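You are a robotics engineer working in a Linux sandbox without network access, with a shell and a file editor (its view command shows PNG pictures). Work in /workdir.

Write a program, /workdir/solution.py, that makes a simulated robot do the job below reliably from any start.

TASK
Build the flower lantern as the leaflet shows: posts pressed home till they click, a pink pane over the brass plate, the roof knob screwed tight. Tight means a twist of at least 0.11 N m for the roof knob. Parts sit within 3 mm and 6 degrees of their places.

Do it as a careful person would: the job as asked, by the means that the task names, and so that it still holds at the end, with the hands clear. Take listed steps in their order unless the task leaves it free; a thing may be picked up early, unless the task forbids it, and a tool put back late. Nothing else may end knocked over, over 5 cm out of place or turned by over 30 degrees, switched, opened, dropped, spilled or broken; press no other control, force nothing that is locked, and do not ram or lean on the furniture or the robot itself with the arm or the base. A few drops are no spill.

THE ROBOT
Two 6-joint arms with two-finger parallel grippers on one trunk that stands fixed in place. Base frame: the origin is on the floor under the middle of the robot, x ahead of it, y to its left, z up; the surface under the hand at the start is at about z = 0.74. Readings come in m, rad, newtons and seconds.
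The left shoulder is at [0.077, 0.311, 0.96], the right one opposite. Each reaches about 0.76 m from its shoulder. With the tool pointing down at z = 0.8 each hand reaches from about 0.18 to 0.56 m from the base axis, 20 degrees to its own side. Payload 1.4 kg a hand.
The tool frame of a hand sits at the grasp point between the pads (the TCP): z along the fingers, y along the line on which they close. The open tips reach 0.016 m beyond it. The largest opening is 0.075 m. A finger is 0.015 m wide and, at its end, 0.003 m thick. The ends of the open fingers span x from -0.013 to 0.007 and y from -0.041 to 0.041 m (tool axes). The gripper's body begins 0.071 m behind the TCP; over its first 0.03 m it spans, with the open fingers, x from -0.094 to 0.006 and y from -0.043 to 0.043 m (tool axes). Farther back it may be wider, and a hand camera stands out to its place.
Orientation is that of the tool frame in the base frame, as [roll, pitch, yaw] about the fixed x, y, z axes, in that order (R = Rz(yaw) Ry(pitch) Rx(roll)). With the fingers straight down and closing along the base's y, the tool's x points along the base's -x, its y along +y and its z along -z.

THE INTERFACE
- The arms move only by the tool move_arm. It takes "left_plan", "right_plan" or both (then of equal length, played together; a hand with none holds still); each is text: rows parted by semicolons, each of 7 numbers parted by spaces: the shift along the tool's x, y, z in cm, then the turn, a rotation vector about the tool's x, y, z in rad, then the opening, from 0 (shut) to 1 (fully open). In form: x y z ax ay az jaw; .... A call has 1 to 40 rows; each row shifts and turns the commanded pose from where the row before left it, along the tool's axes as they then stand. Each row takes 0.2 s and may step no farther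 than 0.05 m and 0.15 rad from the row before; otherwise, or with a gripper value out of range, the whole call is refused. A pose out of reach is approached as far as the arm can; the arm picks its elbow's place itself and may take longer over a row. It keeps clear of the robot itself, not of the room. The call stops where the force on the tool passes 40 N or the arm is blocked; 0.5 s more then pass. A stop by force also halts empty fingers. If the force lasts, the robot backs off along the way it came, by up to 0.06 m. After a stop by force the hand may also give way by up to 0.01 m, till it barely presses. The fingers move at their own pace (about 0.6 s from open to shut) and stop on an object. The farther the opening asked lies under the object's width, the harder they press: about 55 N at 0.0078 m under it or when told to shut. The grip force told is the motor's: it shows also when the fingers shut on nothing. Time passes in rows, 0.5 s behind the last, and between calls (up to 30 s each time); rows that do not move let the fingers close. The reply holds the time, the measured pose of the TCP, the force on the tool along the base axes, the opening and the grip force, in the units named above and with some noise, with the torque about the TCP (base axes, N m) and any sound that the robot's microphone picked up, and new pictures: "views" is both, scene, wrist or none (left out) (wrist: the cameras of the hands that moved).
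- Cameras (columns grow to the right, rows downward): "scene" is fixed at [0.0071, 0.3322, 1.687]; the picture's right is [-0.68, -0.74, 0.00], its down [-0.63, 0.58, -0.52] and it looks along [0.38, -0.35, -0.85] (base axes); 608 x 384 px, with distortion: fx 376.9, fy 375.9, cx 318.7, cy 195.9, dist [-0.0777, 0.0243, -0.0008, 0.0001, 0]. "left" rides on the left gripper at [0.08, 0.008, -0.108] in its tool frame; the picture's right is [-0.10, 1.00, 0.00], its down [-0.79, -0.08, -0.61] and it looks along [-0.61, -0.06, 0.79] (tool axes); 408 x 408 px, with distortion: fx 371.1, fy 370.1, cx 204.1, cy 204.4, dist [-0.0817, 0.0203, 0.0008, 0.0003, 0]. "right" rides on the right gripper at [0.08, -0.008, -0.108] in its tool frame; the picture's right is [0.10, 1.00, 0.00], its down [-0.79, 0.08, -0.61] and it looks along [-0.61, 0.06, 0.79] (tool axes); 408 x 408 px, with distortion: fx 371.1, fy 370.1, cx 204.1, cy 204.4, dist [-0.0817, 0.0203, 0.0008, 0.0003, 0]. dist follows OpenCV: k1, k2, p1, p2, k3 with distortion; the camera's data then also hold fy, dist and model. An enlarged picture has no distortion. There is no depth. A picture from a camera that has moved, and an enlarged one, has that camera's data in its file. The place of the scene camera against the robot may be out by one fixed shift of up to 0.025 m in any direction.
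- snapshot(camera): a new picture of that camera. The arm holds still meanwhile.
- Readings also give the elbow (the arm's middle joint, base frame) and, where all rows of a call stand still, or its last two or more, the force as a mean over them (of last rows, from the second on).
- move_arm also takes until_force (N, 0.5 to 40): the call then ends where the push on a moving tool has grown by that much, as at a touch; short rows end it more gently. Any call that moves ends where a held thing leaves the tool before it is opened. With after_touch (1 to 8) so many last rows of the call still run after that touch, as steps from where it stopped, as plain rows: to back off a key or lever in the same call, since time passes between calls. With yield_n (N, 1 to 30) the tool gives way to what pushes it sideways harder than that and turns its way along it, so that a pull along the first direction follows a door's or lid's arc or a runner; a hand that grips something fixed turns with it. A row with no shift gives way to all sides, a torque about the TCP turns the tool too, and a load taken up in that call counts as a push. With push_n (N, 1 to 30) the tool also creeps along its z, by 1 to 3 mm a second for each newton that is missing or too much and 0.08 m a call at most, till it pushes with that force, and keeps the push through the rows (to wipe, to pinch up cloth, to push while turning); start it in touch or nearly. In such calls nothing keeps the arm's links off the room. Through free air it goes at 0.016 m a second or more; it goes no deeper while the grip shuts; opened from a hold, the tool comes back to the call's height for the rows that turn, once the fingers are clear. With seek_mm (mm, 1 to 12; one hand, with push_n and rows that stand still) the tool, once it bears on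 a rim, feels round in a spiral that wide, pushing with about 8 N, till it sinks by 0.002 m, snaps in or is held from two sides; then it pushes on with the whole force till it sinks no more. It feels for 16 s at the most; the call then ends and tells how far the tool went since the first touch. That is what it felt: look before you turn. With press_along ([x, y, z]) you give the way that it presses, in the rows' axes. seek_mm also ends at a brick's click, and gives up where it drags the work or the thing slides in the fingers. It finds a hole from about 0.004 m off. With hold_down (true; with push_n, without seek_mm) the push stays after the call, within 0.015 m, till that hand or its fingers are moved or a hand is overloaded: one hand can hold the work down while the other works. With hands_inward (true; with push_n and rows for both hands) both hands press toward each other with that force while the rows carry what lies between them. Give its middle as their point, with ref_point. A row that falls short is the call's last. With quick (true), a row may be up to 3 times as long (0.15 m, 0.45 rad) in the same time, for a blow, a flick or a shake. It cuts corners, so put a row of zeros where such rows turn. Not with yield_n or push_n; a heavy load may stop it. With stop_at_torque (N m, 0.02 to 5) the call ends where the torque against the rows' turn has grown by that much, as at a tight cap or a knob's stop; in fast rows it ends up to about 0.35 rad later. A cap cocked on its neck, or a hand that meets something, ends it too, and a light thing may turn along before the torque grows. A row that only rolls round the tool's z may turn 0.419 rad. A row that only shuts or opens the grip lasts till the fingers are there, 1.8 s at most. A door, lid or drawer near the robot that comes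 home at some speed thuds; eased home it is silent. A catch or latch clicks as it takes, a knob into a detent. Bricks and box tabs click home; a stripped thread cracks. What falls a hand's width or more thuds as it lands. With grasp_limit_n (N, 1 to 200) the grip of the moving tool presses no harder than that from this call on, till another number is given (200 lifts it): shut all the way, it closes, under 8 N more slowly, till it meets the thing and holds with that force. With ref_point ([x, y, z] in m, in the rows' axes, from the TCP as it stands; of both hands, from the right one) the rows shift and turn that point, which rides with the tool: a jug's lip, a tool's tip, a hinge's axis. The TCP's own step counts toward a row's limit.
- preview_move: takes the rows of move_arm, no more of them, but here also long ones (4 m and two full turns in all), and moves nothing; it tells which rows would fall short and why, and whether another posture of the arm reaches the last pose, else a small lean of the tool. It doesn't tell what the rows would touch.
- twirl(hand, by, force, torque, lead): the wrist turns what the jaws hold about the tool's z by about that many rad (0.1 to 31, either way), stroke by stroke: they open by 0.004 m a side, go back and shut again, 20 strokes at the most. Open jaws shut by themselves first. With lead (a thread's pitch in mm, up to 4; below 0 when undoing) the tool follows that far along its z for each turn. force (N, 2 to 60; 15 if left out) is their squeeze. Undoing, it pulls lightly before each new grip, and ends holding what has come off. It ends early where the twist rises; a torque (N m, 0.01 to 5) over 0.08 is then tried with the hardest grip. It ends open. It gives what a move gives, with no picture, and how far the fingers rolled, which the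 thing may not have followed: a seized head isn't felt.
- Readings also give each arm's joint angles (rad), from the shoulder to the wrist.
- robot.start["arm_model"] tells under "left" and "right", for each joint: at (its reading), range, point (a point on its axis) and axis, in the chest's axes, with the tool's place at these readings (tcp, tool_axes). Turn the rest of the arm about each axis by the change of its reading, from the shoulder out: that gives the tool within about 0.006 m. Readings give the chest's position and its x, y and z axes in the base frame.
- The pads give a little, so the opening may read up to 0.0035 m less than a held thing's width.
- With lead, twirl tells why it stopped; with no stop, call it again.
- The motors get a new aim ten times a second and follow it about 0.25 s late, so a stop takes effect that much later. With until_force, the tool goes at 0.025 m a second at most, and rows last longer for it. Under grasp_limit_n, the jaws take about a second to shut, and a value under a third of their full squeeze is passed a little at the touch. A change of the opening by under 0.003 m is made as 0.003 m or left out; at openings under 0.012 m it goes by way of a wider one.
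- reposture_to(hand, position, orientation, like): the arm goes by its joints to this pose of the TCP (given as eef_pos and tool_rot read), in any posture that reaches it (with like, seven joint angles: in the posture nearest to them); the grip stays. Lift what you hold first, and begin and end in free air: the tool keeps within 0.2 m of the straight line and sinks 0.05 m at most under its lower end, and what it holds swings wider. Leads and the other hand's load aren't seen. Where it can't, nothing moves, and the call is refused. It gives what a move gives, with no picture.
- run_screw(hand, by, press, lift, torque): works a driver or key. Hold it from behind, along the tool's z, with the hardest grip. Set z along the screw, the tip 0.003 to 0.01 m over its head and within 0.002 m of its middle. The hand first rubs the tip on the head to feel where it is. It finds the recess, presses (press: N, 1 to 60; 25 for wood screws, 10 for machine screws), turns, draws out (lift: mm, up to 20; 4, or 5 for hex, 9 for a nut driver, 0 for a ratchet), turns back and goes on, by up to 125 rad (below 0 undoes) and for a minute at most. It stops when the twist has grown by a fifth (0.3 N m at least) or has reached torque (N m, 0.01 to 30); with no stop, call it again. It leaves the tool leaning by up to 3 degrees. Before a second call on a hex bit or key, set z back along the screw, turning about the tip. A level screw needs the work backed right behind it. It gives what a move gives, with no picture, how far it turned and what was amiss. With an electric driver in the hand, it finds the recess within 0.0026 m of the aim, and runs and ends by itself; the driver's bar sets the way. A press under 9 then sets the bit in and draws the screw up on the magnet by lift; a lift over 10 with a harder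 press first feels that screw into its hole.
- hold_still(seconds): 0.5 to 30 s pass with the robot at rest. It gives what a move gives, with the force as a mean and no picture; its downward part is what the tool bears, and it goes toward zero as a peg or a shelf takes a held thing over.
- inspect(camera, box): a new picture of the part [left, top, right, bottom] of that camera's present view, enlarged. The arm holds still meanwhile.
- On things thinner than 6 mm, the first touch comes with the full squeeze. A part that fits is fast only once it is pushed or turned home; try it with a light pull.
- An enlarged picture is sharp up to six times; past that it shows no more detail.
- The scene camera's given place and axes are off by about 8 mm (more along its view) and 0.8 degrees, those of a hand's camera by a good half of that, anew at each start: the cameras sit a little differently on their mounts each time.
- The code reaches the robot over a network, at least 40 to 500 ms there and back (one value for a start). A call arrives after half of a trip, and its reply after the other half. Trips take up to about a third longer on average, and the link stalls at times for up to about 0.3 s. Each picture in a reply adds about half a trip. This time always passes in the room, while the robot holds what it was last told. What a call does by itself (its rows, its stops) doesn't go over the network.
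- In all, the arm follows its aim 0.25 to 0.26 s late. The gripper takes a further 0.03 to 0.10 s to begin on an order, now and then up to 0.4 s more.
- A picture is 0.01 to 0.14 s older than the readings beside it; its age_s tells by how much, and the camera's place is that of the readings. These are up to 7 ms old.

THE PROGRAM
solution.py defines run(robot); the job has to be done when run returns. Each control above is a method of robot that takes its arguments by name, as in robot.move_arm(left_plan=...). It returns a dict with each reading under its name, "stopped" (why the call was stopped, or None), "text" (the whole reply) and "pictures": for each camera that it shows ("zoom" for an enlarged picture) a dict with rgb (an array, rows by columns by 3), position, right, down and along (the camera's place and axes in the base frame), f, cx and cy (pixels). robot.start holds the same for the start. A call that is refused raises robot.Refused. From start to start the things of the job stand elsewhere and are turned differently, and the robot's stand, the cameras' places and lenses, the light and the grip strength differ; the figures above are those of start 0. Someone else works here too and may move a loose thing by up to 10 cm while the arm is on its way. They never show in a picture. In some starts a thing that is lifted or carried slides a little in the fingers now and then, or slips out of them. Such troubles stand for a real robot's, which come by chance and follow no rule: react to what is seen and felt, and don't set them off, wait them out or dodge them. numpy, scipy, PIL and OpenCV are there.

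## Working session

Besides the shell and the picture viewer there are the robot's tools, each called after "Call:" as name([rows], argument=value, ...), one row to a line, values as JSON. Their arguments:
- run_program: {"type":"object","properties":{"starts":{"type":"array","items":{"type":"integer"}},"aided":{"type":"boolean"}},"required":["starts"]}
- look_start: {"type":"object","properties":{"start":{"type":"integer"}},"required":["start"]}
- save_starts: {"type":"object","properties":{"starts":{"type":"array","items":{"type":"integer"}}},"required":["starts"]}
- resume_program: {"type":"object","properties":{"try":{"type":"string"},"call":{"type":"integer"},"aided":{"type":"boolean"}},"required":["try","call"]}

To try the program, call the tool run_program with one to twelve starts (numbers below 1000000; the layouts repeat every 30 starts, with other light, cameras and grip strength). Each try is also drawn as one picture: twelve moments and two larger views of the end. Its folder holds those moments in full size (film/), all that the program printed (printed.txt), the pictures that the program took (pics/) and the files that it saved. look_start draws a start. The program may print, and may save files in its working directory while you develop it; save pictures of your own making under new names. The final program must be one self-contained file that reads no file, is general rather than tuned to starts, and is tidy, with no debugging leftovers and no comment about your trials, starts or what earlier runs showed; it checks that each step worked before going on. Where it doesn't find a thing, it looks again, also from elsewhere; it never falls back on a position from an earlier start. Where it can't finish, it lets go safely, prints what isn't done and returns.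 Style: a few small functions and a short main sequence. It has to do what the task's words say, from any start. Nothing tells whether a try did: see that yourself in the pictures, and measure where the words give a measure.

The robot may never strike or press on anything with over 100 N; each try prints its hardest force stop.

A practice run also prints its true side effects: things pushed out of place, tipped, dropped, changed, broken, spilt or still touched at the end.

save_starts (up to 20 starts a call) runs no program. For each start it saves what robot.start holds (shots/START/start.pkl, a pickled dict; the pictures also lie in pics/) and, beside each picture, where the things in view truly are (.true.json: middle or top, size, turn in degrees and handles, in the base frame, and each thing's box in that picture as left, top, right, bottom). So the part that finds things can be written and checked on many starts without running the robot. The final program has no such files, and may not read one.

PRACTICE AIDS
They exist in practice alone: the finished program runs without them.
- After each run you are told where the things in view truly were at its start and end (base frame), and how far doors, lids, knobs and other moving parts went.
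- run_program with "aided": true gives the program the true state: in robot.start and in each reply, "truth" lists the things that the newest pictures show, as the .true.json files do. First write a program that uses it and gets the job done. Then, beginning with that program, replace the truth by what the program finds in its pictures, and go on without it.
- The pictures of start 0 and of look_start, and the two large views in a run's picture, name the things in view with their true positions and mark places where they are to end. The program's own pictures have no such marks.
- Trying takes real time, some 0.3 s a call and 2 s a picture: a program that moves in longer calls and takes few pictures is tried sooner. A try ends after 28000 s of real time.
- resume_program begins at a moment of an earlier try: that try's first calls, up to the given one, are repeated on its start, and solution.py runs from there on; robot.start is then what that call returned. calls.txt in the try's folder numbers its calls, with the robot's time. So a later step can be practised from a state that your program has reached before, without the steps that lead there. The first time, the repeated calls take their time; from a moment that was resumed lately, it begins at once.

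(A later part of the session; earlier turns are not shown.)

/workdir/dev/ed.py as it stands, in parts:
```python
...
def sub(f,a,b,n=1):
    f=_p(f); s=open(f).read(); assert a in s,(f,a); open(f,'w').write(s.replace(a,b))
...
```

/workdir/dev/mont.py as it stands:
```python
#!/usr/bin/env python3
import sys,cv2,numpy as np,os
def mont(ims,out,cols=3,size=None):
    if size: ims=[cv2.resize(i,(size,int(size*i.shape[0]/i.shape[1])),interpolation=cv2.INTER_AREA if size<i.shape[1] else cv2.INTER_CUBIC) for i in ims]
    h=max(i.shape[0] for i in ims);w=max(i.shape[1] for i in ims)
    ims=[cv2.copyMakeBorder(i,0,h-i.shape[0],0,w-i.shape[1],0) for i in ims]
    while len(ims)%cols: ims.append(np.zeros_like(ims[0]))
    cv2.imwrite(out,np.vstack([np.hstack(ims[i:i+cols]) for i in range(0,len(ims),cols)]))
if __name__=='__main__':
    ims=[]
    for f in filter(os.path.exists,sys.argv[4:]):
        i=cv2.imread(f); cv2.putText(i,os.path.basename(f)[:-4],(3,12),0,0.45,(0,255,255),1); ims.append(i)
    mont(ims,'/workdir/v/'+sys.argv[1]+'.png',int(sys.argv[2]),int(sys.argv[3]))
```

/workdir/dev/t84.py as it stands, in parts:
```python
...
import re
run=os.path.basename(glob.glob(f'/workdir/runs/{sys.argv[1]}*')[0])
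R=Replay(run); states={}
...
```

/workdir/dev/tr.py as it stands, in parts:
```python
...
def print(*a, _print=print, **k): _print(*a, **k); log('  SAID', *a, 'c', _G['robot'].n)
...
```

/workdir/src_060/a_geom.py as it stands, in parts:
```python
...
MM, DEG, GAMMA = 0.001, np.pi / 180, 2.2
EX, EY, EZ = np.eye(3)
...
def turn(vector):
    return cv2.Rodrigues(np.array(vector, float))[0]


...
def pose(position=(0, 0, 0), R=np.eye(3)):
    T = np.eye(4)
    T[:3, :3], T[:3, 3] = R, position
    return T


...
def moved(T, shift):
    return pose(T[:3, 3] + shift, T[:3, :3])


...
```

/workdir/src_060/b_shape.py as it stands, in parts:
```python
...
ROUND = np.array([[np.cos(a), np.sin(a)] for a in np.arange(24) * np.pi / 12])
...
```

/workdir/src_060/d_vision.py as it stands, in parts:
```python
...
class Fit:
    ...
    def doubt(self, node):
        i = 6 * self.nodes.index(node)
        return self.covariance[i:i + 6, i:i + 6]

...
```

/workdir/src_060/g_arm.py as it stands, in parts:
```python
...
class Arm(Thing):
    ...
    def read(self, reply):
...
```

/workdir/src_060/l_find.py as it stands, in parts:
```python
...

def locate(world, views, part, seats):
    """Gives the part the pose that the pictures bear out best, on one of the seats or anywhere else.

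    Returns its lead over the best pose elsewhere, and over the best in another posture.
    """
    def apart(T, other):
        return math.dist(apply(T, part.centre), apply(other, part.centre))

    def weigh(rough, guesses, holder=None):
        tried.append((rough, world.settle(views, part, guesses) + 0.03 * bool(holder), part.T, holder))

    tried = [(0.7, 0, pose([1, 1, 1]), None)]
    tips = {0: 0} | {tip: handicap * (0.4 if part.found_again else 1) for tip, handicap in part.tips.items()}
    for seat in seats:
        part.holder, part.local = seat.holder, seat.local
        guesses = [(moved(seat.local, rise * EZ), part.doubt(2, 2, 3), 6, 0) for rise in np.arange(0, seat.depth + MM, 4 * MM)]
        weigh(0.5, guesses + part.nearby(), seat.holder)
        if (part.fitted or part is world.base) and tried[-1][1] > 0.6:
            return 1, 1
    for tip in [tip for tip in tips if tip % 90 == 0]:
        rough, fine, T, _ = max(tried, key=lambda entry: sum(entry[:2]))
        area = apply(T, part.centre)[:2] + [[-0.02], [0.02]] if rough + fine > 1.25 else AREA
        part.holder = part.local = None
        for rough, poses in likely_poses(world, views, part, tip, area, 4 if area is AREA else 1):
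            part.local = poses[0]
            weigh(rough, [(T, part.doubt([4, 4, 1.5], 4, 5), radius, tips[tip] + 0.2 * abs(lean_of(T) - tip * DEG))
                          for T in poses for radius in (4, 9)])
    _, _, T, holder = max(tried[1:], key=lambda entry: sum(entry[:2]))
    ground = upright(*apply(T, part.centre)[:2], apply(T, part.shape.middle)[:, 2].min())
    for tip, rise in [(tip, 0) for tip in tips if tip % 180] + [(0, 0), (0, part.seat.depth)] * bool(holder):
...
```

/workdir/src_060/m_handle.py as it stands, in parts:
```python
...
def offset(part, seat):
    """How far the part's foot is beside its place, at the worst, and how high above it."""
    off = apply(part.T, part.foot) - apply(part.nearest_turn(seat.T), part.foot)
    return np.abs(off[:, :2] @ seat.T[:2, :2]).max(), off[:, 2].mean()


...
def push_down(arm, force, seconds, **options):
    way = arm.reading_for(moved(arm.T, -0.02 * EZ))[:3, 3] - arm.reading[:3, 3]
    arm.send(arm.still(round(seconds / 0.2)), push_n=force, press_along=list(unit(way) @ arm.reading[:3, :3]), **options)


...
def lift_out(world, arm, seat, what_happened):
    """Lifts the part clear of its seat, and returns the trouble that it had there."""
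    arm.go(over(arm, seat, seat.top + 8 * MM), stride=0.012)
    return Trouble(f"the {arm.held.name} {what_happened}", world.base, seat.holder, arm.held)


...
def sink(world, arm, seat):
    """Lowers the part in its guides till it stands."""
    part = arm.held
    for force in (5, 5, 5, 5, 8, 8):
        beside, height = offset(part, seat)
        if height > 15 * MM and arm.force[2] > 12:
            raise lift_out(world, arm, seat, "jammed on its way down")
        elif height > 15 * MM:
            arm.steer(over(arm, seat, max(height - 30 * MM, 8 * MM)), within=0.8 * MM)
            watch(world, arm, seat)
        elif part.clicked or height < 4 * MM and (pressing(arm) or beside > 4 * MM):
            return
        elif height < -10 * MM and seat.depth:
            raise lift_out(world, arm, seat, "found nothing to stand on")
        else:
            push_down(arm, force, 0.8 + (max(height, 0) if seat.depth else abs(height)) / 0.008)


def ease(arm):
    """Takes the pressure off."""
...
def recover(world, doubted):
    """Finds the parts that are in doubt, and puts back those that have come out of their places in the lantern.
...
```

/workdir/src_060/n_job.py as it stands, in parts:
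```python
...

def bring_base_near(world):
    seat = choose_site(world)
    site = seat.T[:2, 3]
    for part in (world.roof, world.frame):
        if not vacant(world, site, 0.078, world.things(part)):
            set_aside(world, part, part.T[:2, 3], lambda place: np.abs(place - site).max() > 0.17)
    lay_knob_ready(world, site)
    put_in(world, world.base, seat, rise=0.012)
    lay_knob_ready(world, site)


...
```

View /workdir/v/a.png

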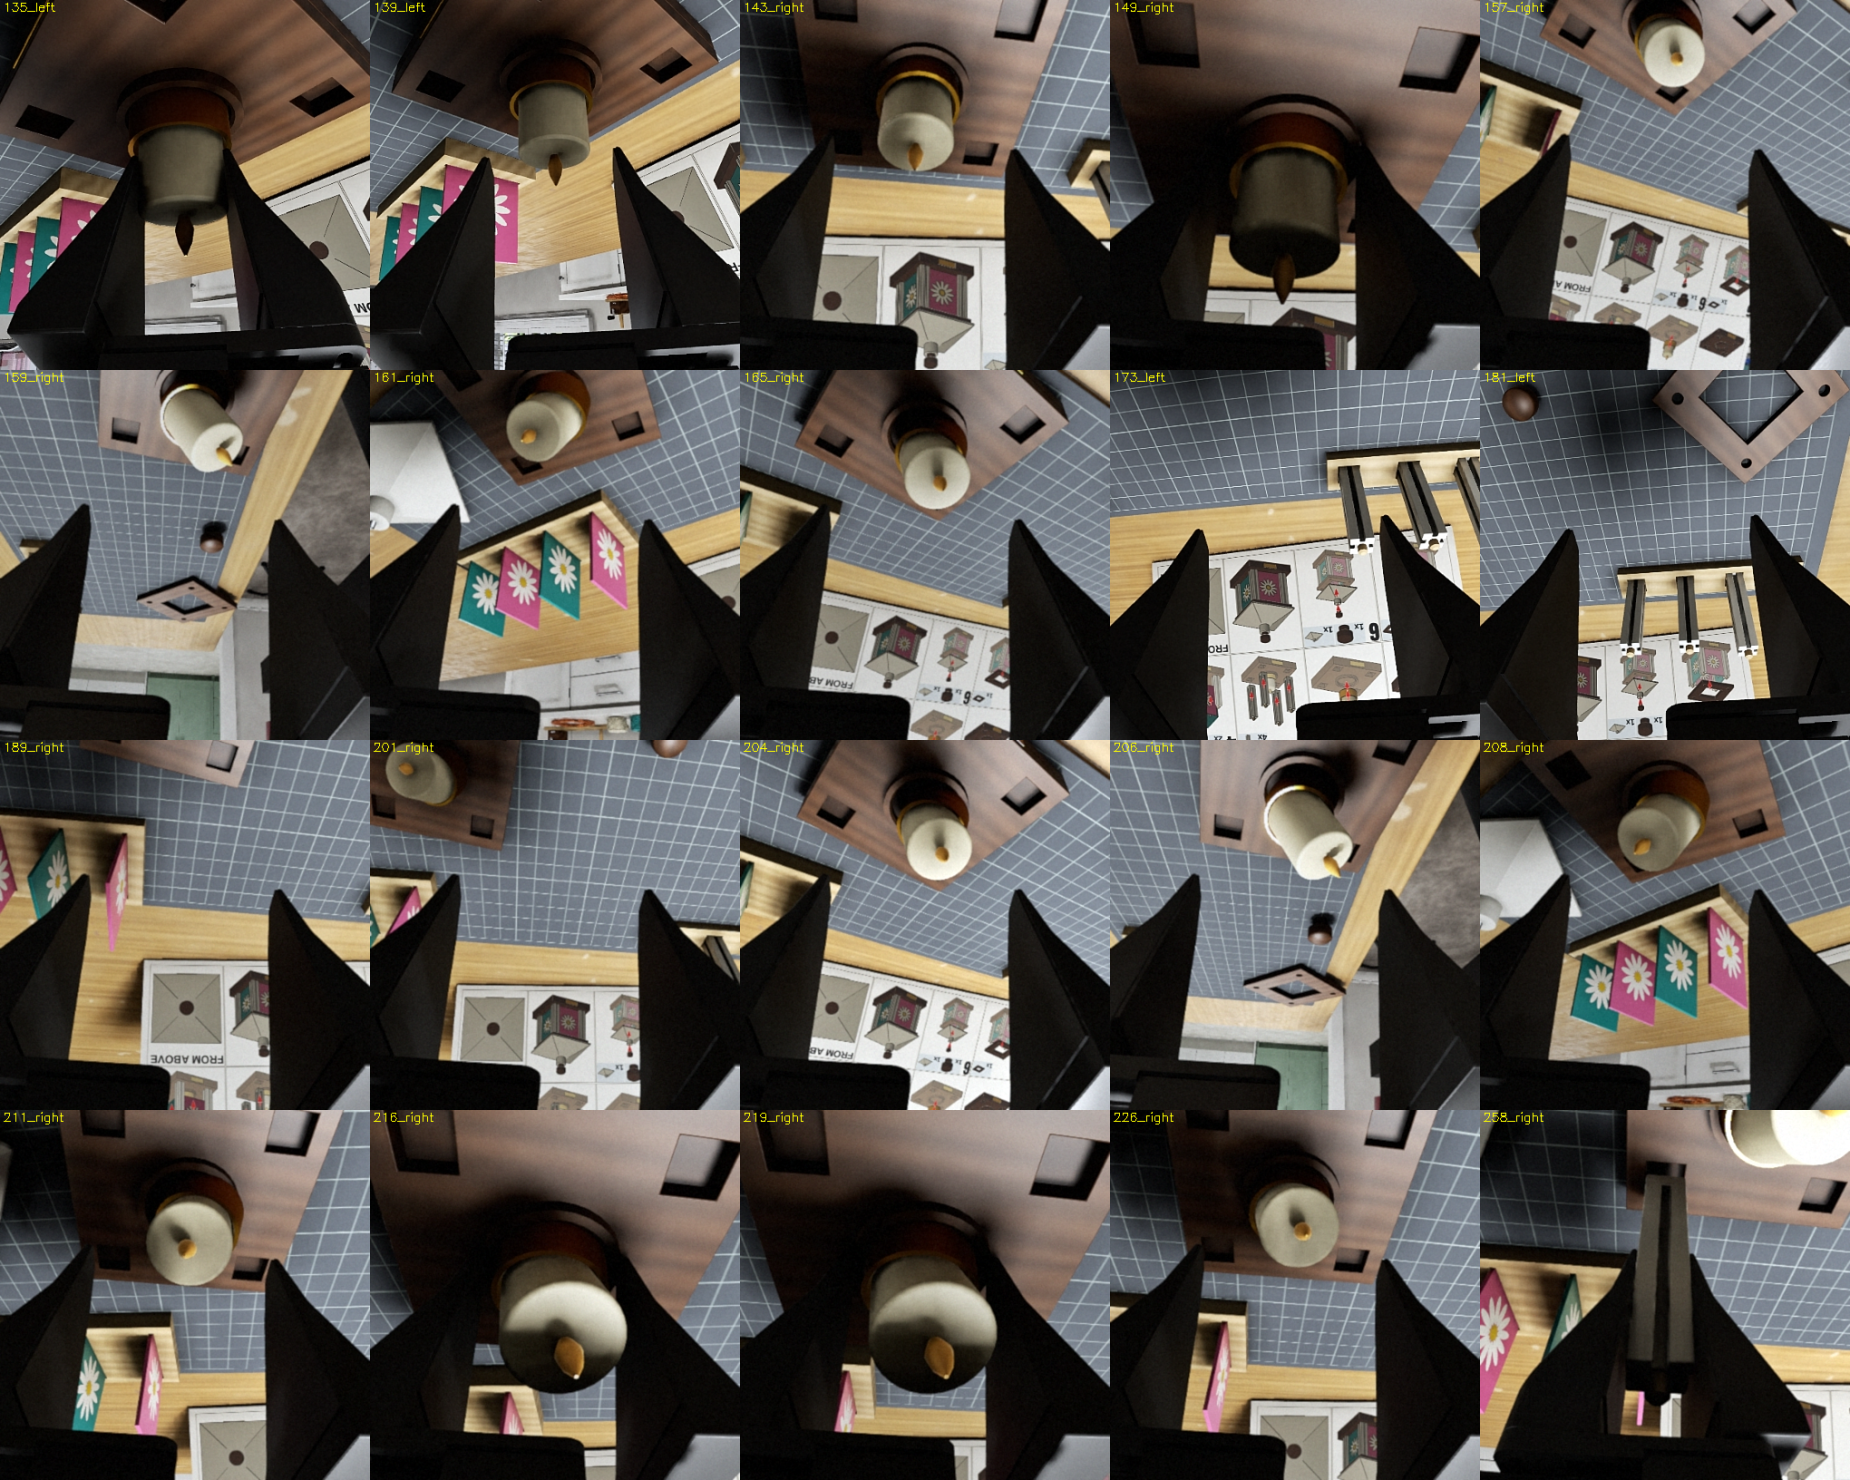

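```bash
cd /workdir/runs; python3 - <<'E'
import glob,re
for f in sorted(glob.glob('05[2-9]_*/log.txt')):
    L=open(f).read().split('\n'); name=''
    for i,l in enumerate(L):
        if l.startswith('== '): name=l
        if l.startswith('  sunk'):
            v=[float(x) for x in l.split()[1].split(',')]
            if v[2]>3: print(f[:12],name[:22],l,'|',[x for x in L[i+1:i+5] if 'settled' in x or 'SAID' in x or 'FINAL' in x])
E
cd ../dev; python3 - <<'E'
import cv2,glob
from mont import mont
ims=[]
for s in (510,511,512,513,514,515,516,517,519,520,521):
    im=cv2.imread(f'/workdir/runs/060_start{s}/film.png')[600:1000,0:640]
    f=sorted(glob.glob(f'/workdir/runs/060_start{s}/film/11_*'))[0]; im=cv2.imread(f); print(im.shape)
    h,w=im.shape[:2]; im=im[int(h*.25):int(h*.85),int(w*.35):int(w*.8)]
    im=cv2.resize(im,(460,388),interpolation=cv2.INTER_CUBIC); cv2.putText(im,str(s),(3,16),0,.6,(0,255,255),2); ims.append(im)
mont(ims,'/workdir/v/a.png',4)
E
```

```text
054_start319 == candle c 121 t 253.   sunk 6.0,-4.0,12.3,1.6,-8.7,0.0 1.2,-0.3,9.4 | ['  settled candle 0.59 0.5,2.4,-1.4,-1.2,4.5,0.0', '  SAID Trying again, as the candle does not sit in its place. c 166']
055_start430 == aside knob c 113   sunk -0.0,-0.5,5.2,-0.1,0.1,0.0 -0.8,-2.5,11.3 | []
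058_start465 == pane c 450 t 774.3   sunk -0.4,-0.6,5.5,0.2,-0.0,-0.2 1.4,0.4,9.7 | ['  settled pane 0.88 -0.0,0.4,-6.1,-0.1,0.1,0.3', '  FINAL pane 0.5,-0.4,0.0,-0.0,0.0,0.0']
(400, 640, 3)
(400, 640, 3)
(400, 640, 3)
(400, 640, 3)
(400, 640, 3)
(400, 640, 3)
(400, 640, 3)
(400, 640, 3)
(400, 640, 3)
(400, 640, 3)
(400, 640, 3)
```

View /workdir/v/a.png

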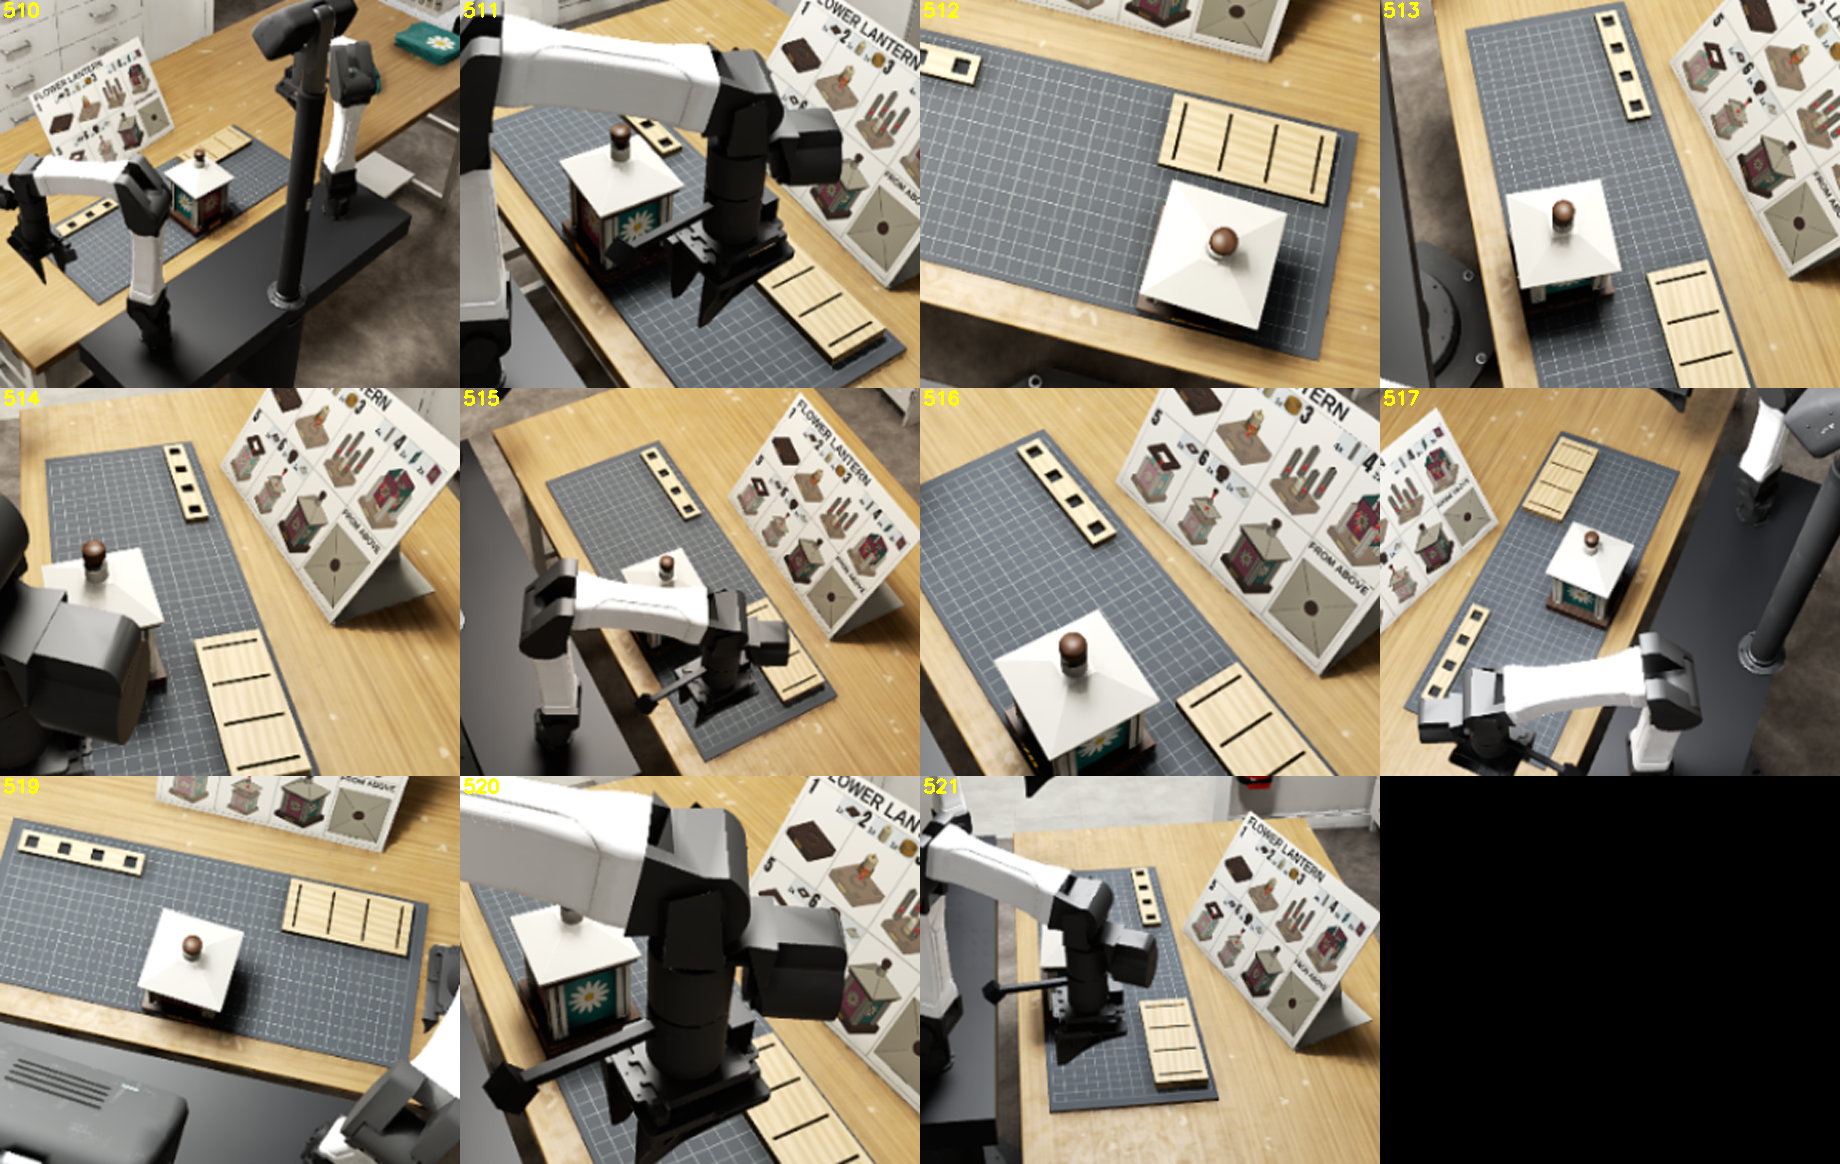

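```bash
cd /workdir/dev; cat > t87.py <<'E'
"""t87.py RUNPREFIX: for each clean run, late hand pictures that look at the candle"""
import cv2,glob,sys,json,numpy as np,os
from mont import mont
ims=[]
for d in sorted(glob.glob(f'/workdir/runs/{sys.argv[1]}*')):
    fs=[f for f in sorted(glob.glob(d+'/pics/*_left.png')+glob.glob(d+'/pics/*_right.png'),key=lambda f:int(os.path.basename(f).split('_')[0]))]
    # the last pictures in which the yellow flame and the pale candle show
    best=[]
    for f in fs[len(fs)//2:]:
        im=cv2.imread(f); hsv=cv2.cvtColor(im,cv2.COLOR_BGR2HSV)
        pink=((hsv[...,0]>150)&(hsv[...,1]>100)&(hsv[...,2]>50)).sum(); teal=((abs(hsv[...,0].astype(int)-88)<12)&(hsv[...,1]>100)&(hsv[...,2]>30)).sum()
        best.append((min(pink,teal),f))
    k=int(sys.argv[2]); n=len(fs)
    for frac in map(float,sys.argv[3:]):
        f=fs[int(n*frac)]; im=cv2.imread(f); im=(255*(im/255.)**.7).astype(np.uint8)
        cv2.putText(im,d[-3:]+' '+os.path.basename(f)[:-4],(3,16),0,.6,(0,255,255),2); ims.append(im)
mont(ims,'/workdir/v/a.png',int(sys.argv[2]),300)
E
python3 t87.py 060_start 6 0.62 0.78 0.84
```

```text
(no output)
```

View /workdir/v/a.png

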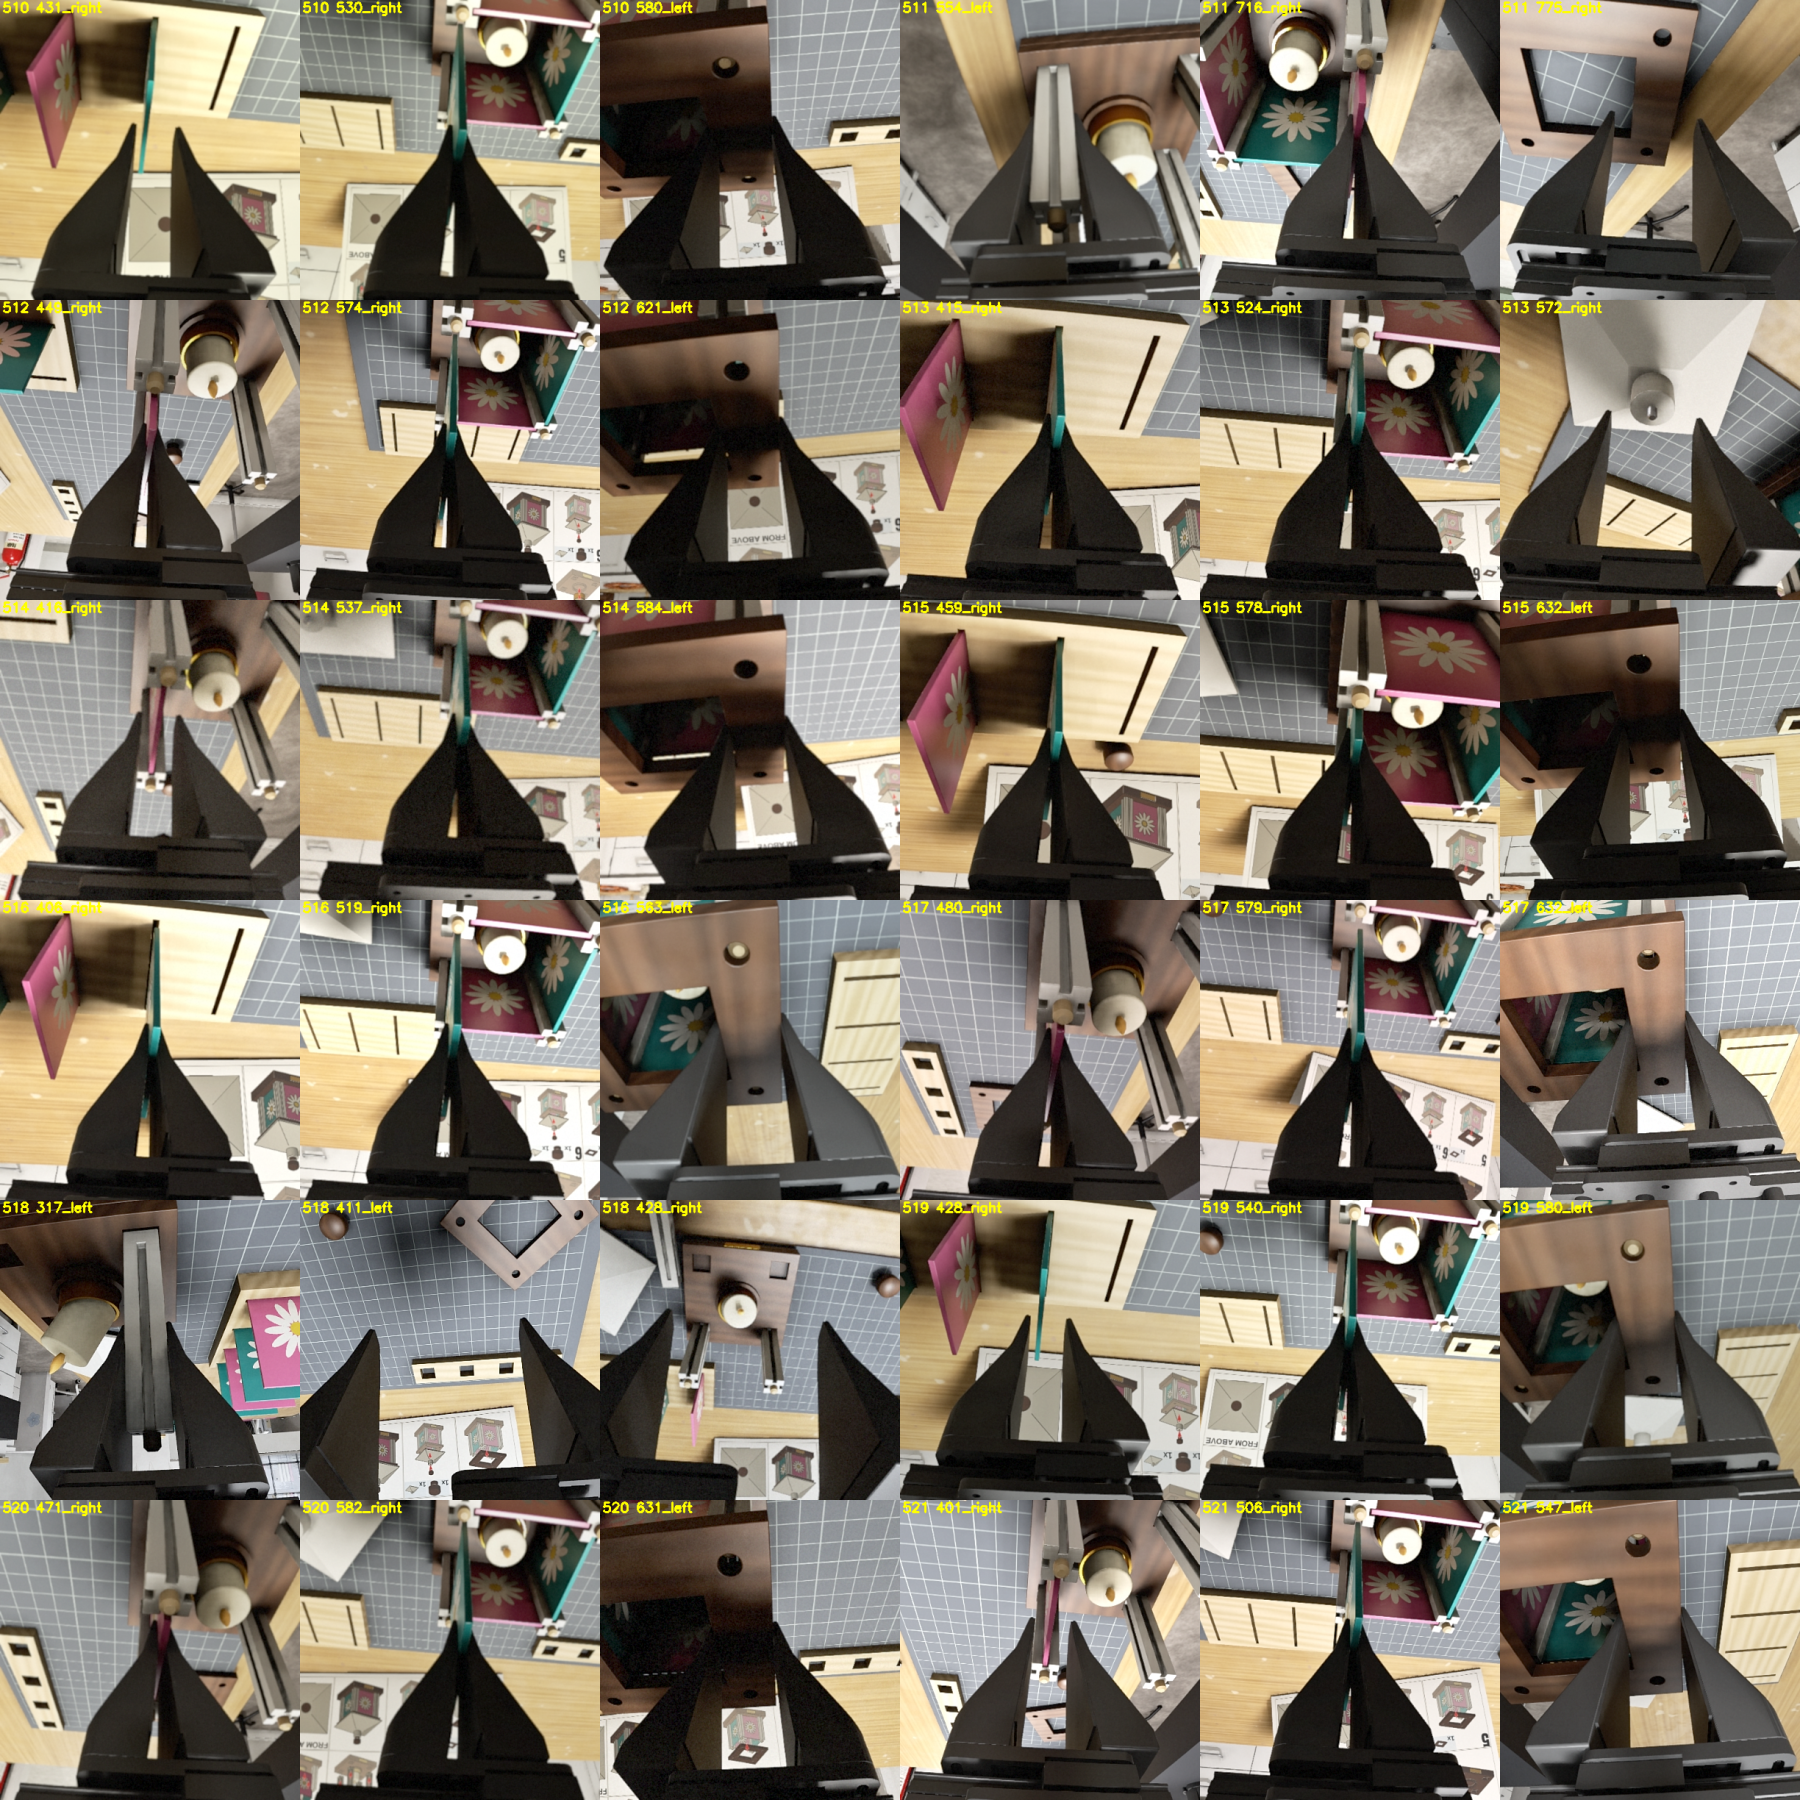

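```bash
cd /workdir/runs; ls -d 0[4-6]*_start* | wc -l; cat 04[4-9]_*/printed.txt 05[0-58]_*/printed.txt 060_*/printed.txt | grep -v "is built" | sed 's/Not done.*//' | sort | uniq -c | sort -rn; grep -l "slipped" 0[4-6]*/printed.txt | while read f; do echo $f $(grep -h slipped $f | cut -c18-40) "->" $(tail -1 $f | cut -c1-50); done
```

```text
139
     15 Trying again, as no arm can bring the post to its place.
     11 Trying again, as the knob or the roof has come out of its place.
      9 Trying again, as the roof is not where it was.
      9 Trying again, as the knob is not where it was.
      8 Trying again, as the pane did not go into its place.
      8 Trying again, as the candle is not where it was.
      7 Trying again, as the post does not sit in its place.
      7 Trying again, as the left arm found no free way.
      7 Trying again, as the cup is not where it was.
      7 Trying again, as no arm can bring the knob to its place.
      6 Trying again, as the post did not go into its place.
      6 Trying again, as the pane jammed on its way down.
      6 Trying again, as the base slipped out of the fingers.
      5 Trying again, as the base is not where it was.
      5 Stopped, as no arm can bring the post to its place. 
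      4 Trying again, as the post is not where it was put.
      4 Trying again, as the frame slipped out of the fingers.
      4 Trying again, as the frame did not go into its place.
      3 Trying again, as the right arm found no free way.
      3 Trying again, as the post has come out of its place.
      3 Trying again, as the post found nothing to stand on.
      3 Trying again, as the pane found nothing to stand on.
      3 Trying again, as the left arm fell short.
      3 Trying again, as the knob is not on its stud.
      3 Trying again, as the candle has come out of its place.
      3 Trying again, as no arm can bring the frame to its place.
      2 Trying again, as the post jammed on its way down.
      2 Trying again, as the knob slipped out of the fingers.
      2 Stopped, as the pane jammed on its way down. 
      2 Stopped, as the pane did not go into its place. 
      2 Stopped, as the knob or the roof has come out of its place. 
      2 Stopped, as no arm can bring the knob to its place. 
      1 Trying again, as the roof was not found.
      1 Trying again, as the roof slipped out of the fingers.
      1 Trying again, as the roof did not go into its place.
      1 Trying again, as the right arm fell short.
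      1 Trying again, as the post was not caught.
      1 Trying again, as the post is not where it was.
      1 Trying again, as the knob was not caught.
      1 Trying again, as the knob is not where it was put.
      1 Trying again, as the cup was not caught.
      1 Trying again, as the cup slipped out of the fingers.
      1 Trying again, as the cup is not where it was put.
      1 Trying again, as the cup does not sit in its place.
      1 Trying again, as the cup did not go into its place.
      1 Trying again, as the candle does not sit in its place.
      1 Trying again, as the base is not where it was put.
      1 Stopped, as the roof is not where it was. 
      1 Stopped, as the right arm found no free way. 
      1 Stopped, as the post found nothing to stand on. 
      1 Stopped, as the pane found nothing to stand on. 
      1 Stopped, as the knob is not on its stud. 
      1 Stopped, as the frame did not go into its place. 
      1 Stopped, as the candle is not where it was. 
      1 Stopped, as no arm can bring the frame to its place. 
      1 Stopped, as 32 is not a number from 1 to 30. 
043_start72/printed.txt the cup slipped out of -> The lantern is built.
044_start64/printed.txt the knob slipped out of -> The lantern is built.
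044_start88/printed.txt the frame slipped out o -> The lantern is built.
044_start90/printed.txt the base slipped out of -> Stopped, as the knob is not on its stud. Not done:
049_start93/printed.txt the base slipped out of -> The lantern is built.
050_start111/printed.txt the frame slipped out o -> Stopped, as the knob or the roof has come out of i
051_start120/printed.txt the cup slipped out of -> The lantern is built.
051_start129/printed.txt the frame slipped out o the frame slipped out o -> The lantern is built.
054_start154/printed.txt the base slipped out of the base slipped out of the roof slipped out of -> The lantern is built.
058_start456/printed.txt the base slipped out of -> The lantern is built.
060_start517/printed.txt the knob slipped out of -> The lantern is built.
060_start518/printed.txt the base slipped out of -> Stopped, as no arm can bring the post to its place
```

```bash
cd /workdir/dev; cat t18.py; cat all.sh; cat atrest.py | head -30
```

```text
from fake import *
import traceback
_r=common.route; M=[]
def rt(world,arm,goal):
    t=time.time(); out=_r(world,arm,goal); but=world.with_load(arm); start=arm.T; t=time.time()-t
    load=np.concatenate([apply(inv(start)@t.T,t.shape.middle) for t in but]) if but else None
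    P=[start]+out[::2]; r=[room(world,between(a,b,s),max(arm.jaw,arm.opening),but,load) for a,b in zip(P,P[1:]) for s in np.linspace(0,1,int(span(a,b)/.02)+2) if min(span(between(a,b,s),e) for e in (start,goal))>.12]
    if min(r+[1])<.0135 or t>4: print(f' [{min(r+[1])/MM:.0f}mm {t:.0f}s]',end='')
    if room(world,goal,max(arm.jaw,arm.opening),but,load)<.02 and len(P)>1 and P[-2][2,3]<=goal[2,3]+.001: print(' [low]',end='')
    return out
common.route=rt
_nm=common.next_move
def nm(W,p,seat,*a):
    o=_nm(W,p,seat,*a); print(f' {p.name[:4]}:{o[0].side[0]}{tilt_of(o[3]@o[1]):.0f}'+('' if o[2] is seat else '*%.0f,%.0f'%tuple(o[3][:2,3]*100)),end='',flush=True); return o
common.next_move=nm
for s in map(int,sys.argv[1:]):
    W,R=fake_world(s); t=time.time(); print(s,end='')
    if s==10: W.knob.local=W.knob.local@pose([0,0,.028],turn(np.pi*EX))
    if s==19: W.candle.local=W.candle.local@pose([0,0,.018],turn(np.pi/2*EY))@pose([0,0,-.025])
    try:
        for f in list(STEPS.values())[1:]: f(W)
        for a in W.arms: stand_clear(W,a)
    except Trouble as e: print(' !!',e,end='')
    print(' |',f1(W.base.T[:2,3]/MM),R.n,R.rows,f'{R.short:.3f} {time.time()-t:.0f}s',flush=True)
export OMP_NUM_THREADS=1; (timeout 575 python3 $1 $(seq 0 2 28) > /tmp/a.txt 2>&1 &  timeout 575 python3 $1 $(seq 1 2 29) > /tmp/b.txt 2>&1; wait); cat /tmp/a.txt /tmp/b.txt | sed 's/post://g; s/pane://g'
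def at_rest(shape, T):
    """The pose in which a shape, laid down at the level pose T, rests on the mat, on the table or across the step."""
    points = apply(T, shape.middle)
    low = points[points[:, 2] < points[:, 2].min() + 8 * MM]
    middle = points.mean(0)
    share = np.linspace(0.1, 1, 19)[:, None, None]
    level = low[low[:, 2] < low[:, 2].min() + 0.5 * MM]
    low = np.r_[low, (level.mean(0) + share * (level - level.mean(0))).reshape(-1, 3)]
    rise = np.where(on_mat(low), 0, -MAT_THICK) - low[:, 2]
    slope_x, slope_y, lift = linprog([0, 0, 1], np.c_[middle[:2] - low[:, :2], -np.ones(len(low))], -rise,
                                     bounds=[(-0.45, 0.45)] * 2 + [(None, None)]).x
    pivot = pose([*middle[:2], level[0, 2]])
    return moved(pivot @ pose(R=turn([slope_y, -slope_x, 0])) @ inv(pivot) @ T, lift * EZ)
```

```bash
cd /workdir/dev; cat fake.py; python3 - <<'E'
from ed import *
sub('m_handle.py','''            push_down(arm, force, 0.8 + (max(height, 0) if seat.depth else abs(height)) / 0.008)
''','''            push_down(arm, force, 0.8 + (max(height, 0) if seat.depth else abs(height)) / 0.008)
    if seat.depth and not part.clicked and offset(part, seat)[1] > max(4 * MM, seat.depth - 2 * seat.bite):
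        raise lift_out(world, arm, seat, "stuck in the mouth of its place")
''')
sub('l_find.py','''        if (part.fitted or part is world.base) and tried[-1][1] > 0.6:
            return 1, 1
''','''        if (part.fitted or part is world.base) and tried[-1][1] > 0.6:
            return 1, 1
        if part.fitted:
            weigh(0.5, wedged(part, seat), seat.holder)
''')
sub('l_find.py','''def locate(world, views, part, seats):''','''def wedged(part, seat):
    """Guesses for a part that is stuck askew in its seat."""
    part.holder, part.local = seat.holder, seat.local
    return [(moved(seat.local, part.width / 2 * np.sin(lean) * EZ) @ pose(R=turn(lean * np.r_[way, 0])),
             part.doubt(3, 5, 3), 9, 0.05) for lean in (10 * DEG, 20 * DEG) for way in ROUND[::2]]


def locate(world, views, part, seats):''')
sub('n_job.py','''def bring_base_near(world):
''','''def bring_base_near(world):
    if world.base.found_again:  # a fall or a push may have upset what it bears
        recover(world, {world.cup, world.candle})
''')
E
./build.py dbg.py tr.py x7.py
```

```text
"""Kinematic stand-in: exact arm, no pictures. For testing the planning on the layouts."""
import common
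from common import *
from lay import layout
ST=unpack(records('016')[0][2])
class Fake:
    class Refused(Exception): pass
    def __init__(self):
        self.start=ST; self.n=0; self.s=dict(ST); self.s['stopped']=None; self.C={s:Chain(ST,s) for s in('left','right')}; self.short=0; self.rows=0; self.W=None
        self.T={s:pose(ST[s+'_eef_pos'],Rotation.from_euler('xyz',ST[s+'_tool_rot']).as_matrix()) for s in self.C}; self.last=self.s
    def move_arm(self,**kw):
        self.n+=1; s='left' if 'left_plan' in kw else 'right'; T=self.T[s]
        for r in kw[s+'_plan'].split(';'):
            r=np.array([float(x) for x in r.split()]); T=T@nudge(r[:6]*[.01,.01,.01,1,1,1]); self.rows+=1
            assert np.linalg.norm(r[:3])<5 and np.linalg.norm(r[3:6])<.15 and 0<=r[6]<=1,r
        if 'push_n' in kw:
            arm=self.W.arms[s=='right']; T=moved(T,-min(offset(arm.held,self.seat)[1]-(.0062 if self.seat.swing else 0),.012)*EZ)
        q,e=self.C[s].solve(T); self.short=max(self.short,e); self.T[s]=T; d=self.s=dict(self.s)
        op=r[6]*OPEN
        if op==0: op=self.width-.001
        d[s+'_wrist_force']=[0,0,6*('push_n' in kw)]
        d.update({s+'_eef_pos':T[:3,3],s+'_tool_rot':Rotation.from_matrix(T[:3,:3]).as_euler('xyz'),s+'_joint angles':np.insert(q,2,0),s+'_opening':op,'text':'','heard':'snap' if 'push_n' in kw else None,'stopped':'torque' if 'stop_at_torque' in kw and W_gap(self.W) else None}); return d
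def W_gap(W): return W.knob.local[2,3]<.0622
class NoView:
    def visible(self,*a): return [0]*99
class NoFit:
    views=[type('V',(),dict(T=None))()]
    anchored=True; view=type('V',(),dict(T=None))()
    def share(self,*a): return 1
    def support(self,*a): return 100,100
def fake_world(s):
    L=layout(s); ps=[t['centre'] for t in L if 'post' in t['name']]; pn=[t['centre'] for t in L if 'pane' in t['name']]
    bx=ps[0][0]-.06; by=min(p[1] for p in ps)-.15 if len(ps)==4 else max(p[1] for p in pn)+.152
    R=Fake(); W=World(R); R.W=W; off=np.array([bx,by,.748])
    for a in W.arms: a.calibration.board=pose(-off); a.read(R.s); a.located=True; a.go_by_readings(a.home)
    default=dict(cup=(-.1,.1),candle=(-.1,-.1),knob=(-.16,0))
    if s==2: default=dict(candle=(-.177,.051),knob=(-.212,-.196))
    for p in W.loose[1:]:
        ts=[t for t in L if t['name'].split()[-1]==p.name]
        c,yaw=(np.array(ts[0]['centre'])-off,ts[0]['yaw']) if ts else (None,0)
        if s==2 and p.name in default: c=default[p.name]
        if c is None:
            c=[q for q in ((-.1,.1),(-.1,-.1),(-.16,0),(-.17,.1),(-.1,0)) if vacant(W,q,.035)][0]
        p.local=at_rest(p.shape,upright(c[0],c[1],0,yaw*DEG))
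    def look(arm,parts=None,*a,**k):
        return NoFit()
    W.look=look; common.postures=lambda *a: []; W.settle=lambda views,part,guesses: (setattr(part,'local',guesses[0][0]),1)[1]
    for a in W.arms: a.view=NoView
    return W,R
_pick=common.pick
def pick(world,arm,part,*a,**k): arm.robot.width=part.width; return _pick(world,arm,part,*a,**k)
common.pick=pick
_watch=common.watch
def watch(world,arm,seat,*a,**k): arm.robot.seat=seat; return _watch(world,arm,seat,*a,**k)
common.watch=watch
common.follow_hold=lambda *a,**k: None
```

Call:
run_program(starts=[518,511,514], aided=true)

```text
start 518: the program ran to its end; ended at 1217 s after 742 calls; force stops 0; side effects: none; picture: runs/061_start518/film.png
truly, at the start (base frame, m): candle cup middle [0.377, -0.038, 0.758], turned 8.0 degrees; battery candle middle [0.51, 0.174, 0.778], turned 6.0 degrees; flower pane middle [0.536, -0.202, 0.797], turned 0.0 degrees; flower pane middle [0.536, -0.262, 0.797], turned 0.0 degrees; flower pane middle [0.536, -0.382, 0.797], turned 0.0 degrees; flower pane middle [0.536, -0.322, 0.797], turned 0.0 degrees; top frame middle [0.341, 0.229, 0.753], turned 44.0 degrees; lantern roof middle [0.354, -0.347, 0.783], turned 147.0 degrees; lantern post middle [0.553, 0.28, 0.807], turned -90.0 degrees; lantern post middle [0.553, 0.22, 0.807], turned -90.0 degrees; lantern post middle [0.553, 0.16, 0.807], turned -90.0 degrees; lantern post middle [0.553, 0.1, 0.807], turned -90.0 degrees; roof knob middle [0.328, 0.03, 0.762], turned 11.0 degrees; lantern base middle [0.493, -0.05, 0.763], turned -90.0 degrees; work board middle [0.448, -0.05, 0.753], turned -90.0 degrees
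truly, at the end (base frame, m): flower pane middle [0.412, -0.153, 0.821], turned 89.0 degrees; flower pane middle [0.367, -0.198, 0.821], turned -1.0 degrees; flower pane middle [0.322, -0.152, 0.821], turned 90.0 degrees; top frame middle [0.368, -0.152, 0.878], turned 89.0 degrees; lantern roof middle [0.368, -0.152, 0.911], turned 177.0 degrees; lantern post middle [0.323, -0.107, 0.821], turned 180.0 degrees; lantern post middle [0.322, -0.197, 0.821], turned 180.0 degrees; lantern post middle [0.412, -0.198, 0.821], turned -179.0 degrees; roof knob middle [0.368, -0.152, 0.952], turned 83.0 degrees; lantern base middle [0.367, -0.152, 0.763], turned -90.0 degrees
Trying again, as the base slipped out of the fingers.
The lantern is built.

start 511: the program ran to its end; ended at 1328 s after 695 calls; force stops 0; side effects: none; picture: runs/061_start511/film.png
truly, at the start (base frame, m): candle cup middle [0.607, -0.073, 0.756], turned -61.0 degrees; battery candle middle [0.328, -0.216, 0.778], turned -164.0 degrees; flower pane middle [0.536, -0.252, 0.797], turned 0.0 degrees; flower pane middle [0.536, -0.312, 0.797], turned 0.0 degrees; flower pane middle [0.536, -0.432, 0.797], turned 0.0 degrees; flower pane middle [0.536, -0.372, 0.797], turned 0.0 degrees; top frame middle [0.361, 0.099, 0.753], turned -159.0 degrees; lantern roof middle [0.368, -0.341, 0.783], turned -84.0 degrees; lantern post middle [0.553, 0.23, 0.807], turned -90.0 degrees; lantern post middle [0.553, 0.17, 0.807], turned -90.0 degrees; lantern post middle [0.553, 0.11, 0.807], turned -90.0 degrees; lantern post middle [0.553, 0.05, 0.807], turned -90.0 degrees; roof knob middle [0.313, -0.092, 0.762], turned -133.0 degrees; work board middle [0.448, -0.1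, 0.753], turned -90.0 degrees; lantern base middle [0.493, -0.1, 0.763], turned -90.0 degrees; lantern leaflet middle [0.759, -0.18, 0.873], turned -93.0 degrees
truly, at the end (base frame, m): flower pane middle [0.369, -0.062, 0.821], turned -1.0 degrees; flower pane middle [0.368, -0.153, 0.821], turned -1.0 degrees; flower pane middle [0.324, -0.107, 0.821], turned 89.0 degrees; top frame middle [0.369, -0.107, 0.878], turned 88.0 degrees; lantern roof middle [0.369, -0.107, 0.911], turned -93.0 degrees; lantern post middle [0.324, -0.062, 0.821], turned 179.0 degrees; lantern post middle [0.323, -0.151, 0.821], turned -180.0 degrees; lantern post middle [0.414, -0.063, 0.821], turned 179.0 degrees; lantern post middle [0.413, -0.153, 0.821], turned 179.0 degrees; roof knob middle [0.369, -0.107, 0.952], turned 44.0 degrees; lantern base middle [0.368, -0.107, 0.763], turned -91.0 degrees; work board middle [0.448, -0.1, 0.753], turned -90.0 degrees
The lantern is built.

start 514: the program ran to its end; ended at 1481 s after 748 calls; force stops 0; side effects: none; picture: runs/061_start514/film.png
truly, at the start (base frame, m): candle cup middle [0.357, 0.071, 0.758], turned 157.0 degrees; battery candle middle [0.503, 0.356, 0.778], turned -146.0 degrees; flower pane middle [0.536, -0.152, 0.797], turned 0.0 degrees; flower pane middle [0.536, -0.212, 0.797], turned 0.0 degrees; flower pane middle [0.536, -0.332, 0.797], turned 0.0 degrees; flower pane middle [0.536, -0.272, 0.797], turned 0.0 degrees; top frame middle [0.35, 0.334, 0.753], turned 138.0 degrees; lantern roof middle [0.33, -0.275, 0.783], turned 171.0 degrees; lantern post middle [0.553, 0.33, 0.807], turned -90.0 degrees; lantern post middle [0.553, 0.27, 0.807], turned -90.0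 degrees; lantern post middle [0.553, 0.21, 0.807], turned -90.0 degrees; lantern post middle [0.553, 0.15, 0.807], turned -90.0 degrees; roof knob middle [0.282, -0.126, 0.754], turned -133.0 degrees; work board middle [0.448, 0.0, 0.753], turned -90.0 degrees; lantern base middle [0.493, 0.0, 0.763], turned -90.0 degrees
truly, at the end (base frame, m): flower pane middle [0.414, -0.131, 0.821], turned 90.0 degrees; flower pane middle [0.369, -0.175, 0.821], turned 0.0 degrees; flower pane middle [0.323, -0.13, 0.821], turned 90.0 degrees; top frame middle [0.368, -0.13, 0.878], turned 89.0 degrees; lantern roof middle [0.368, -0.13, 0.911], turned 177.0 degrees; lantern post middle [0.323, -0.085, 0.821], turned -180.0 degrees; lantern post middle [0.323, -0.175, 0.821], turned 180.0 degrees; lantern post middle [0.413, -0.175, 0.821], turned -90.0 degrees; roof knob middle [0.368, -0.13, 0.952], turned 0.0 degrees; lantern base middle [0.368, -0.13, 0.763], turned -90.0 degrees
The lantern is built.
```

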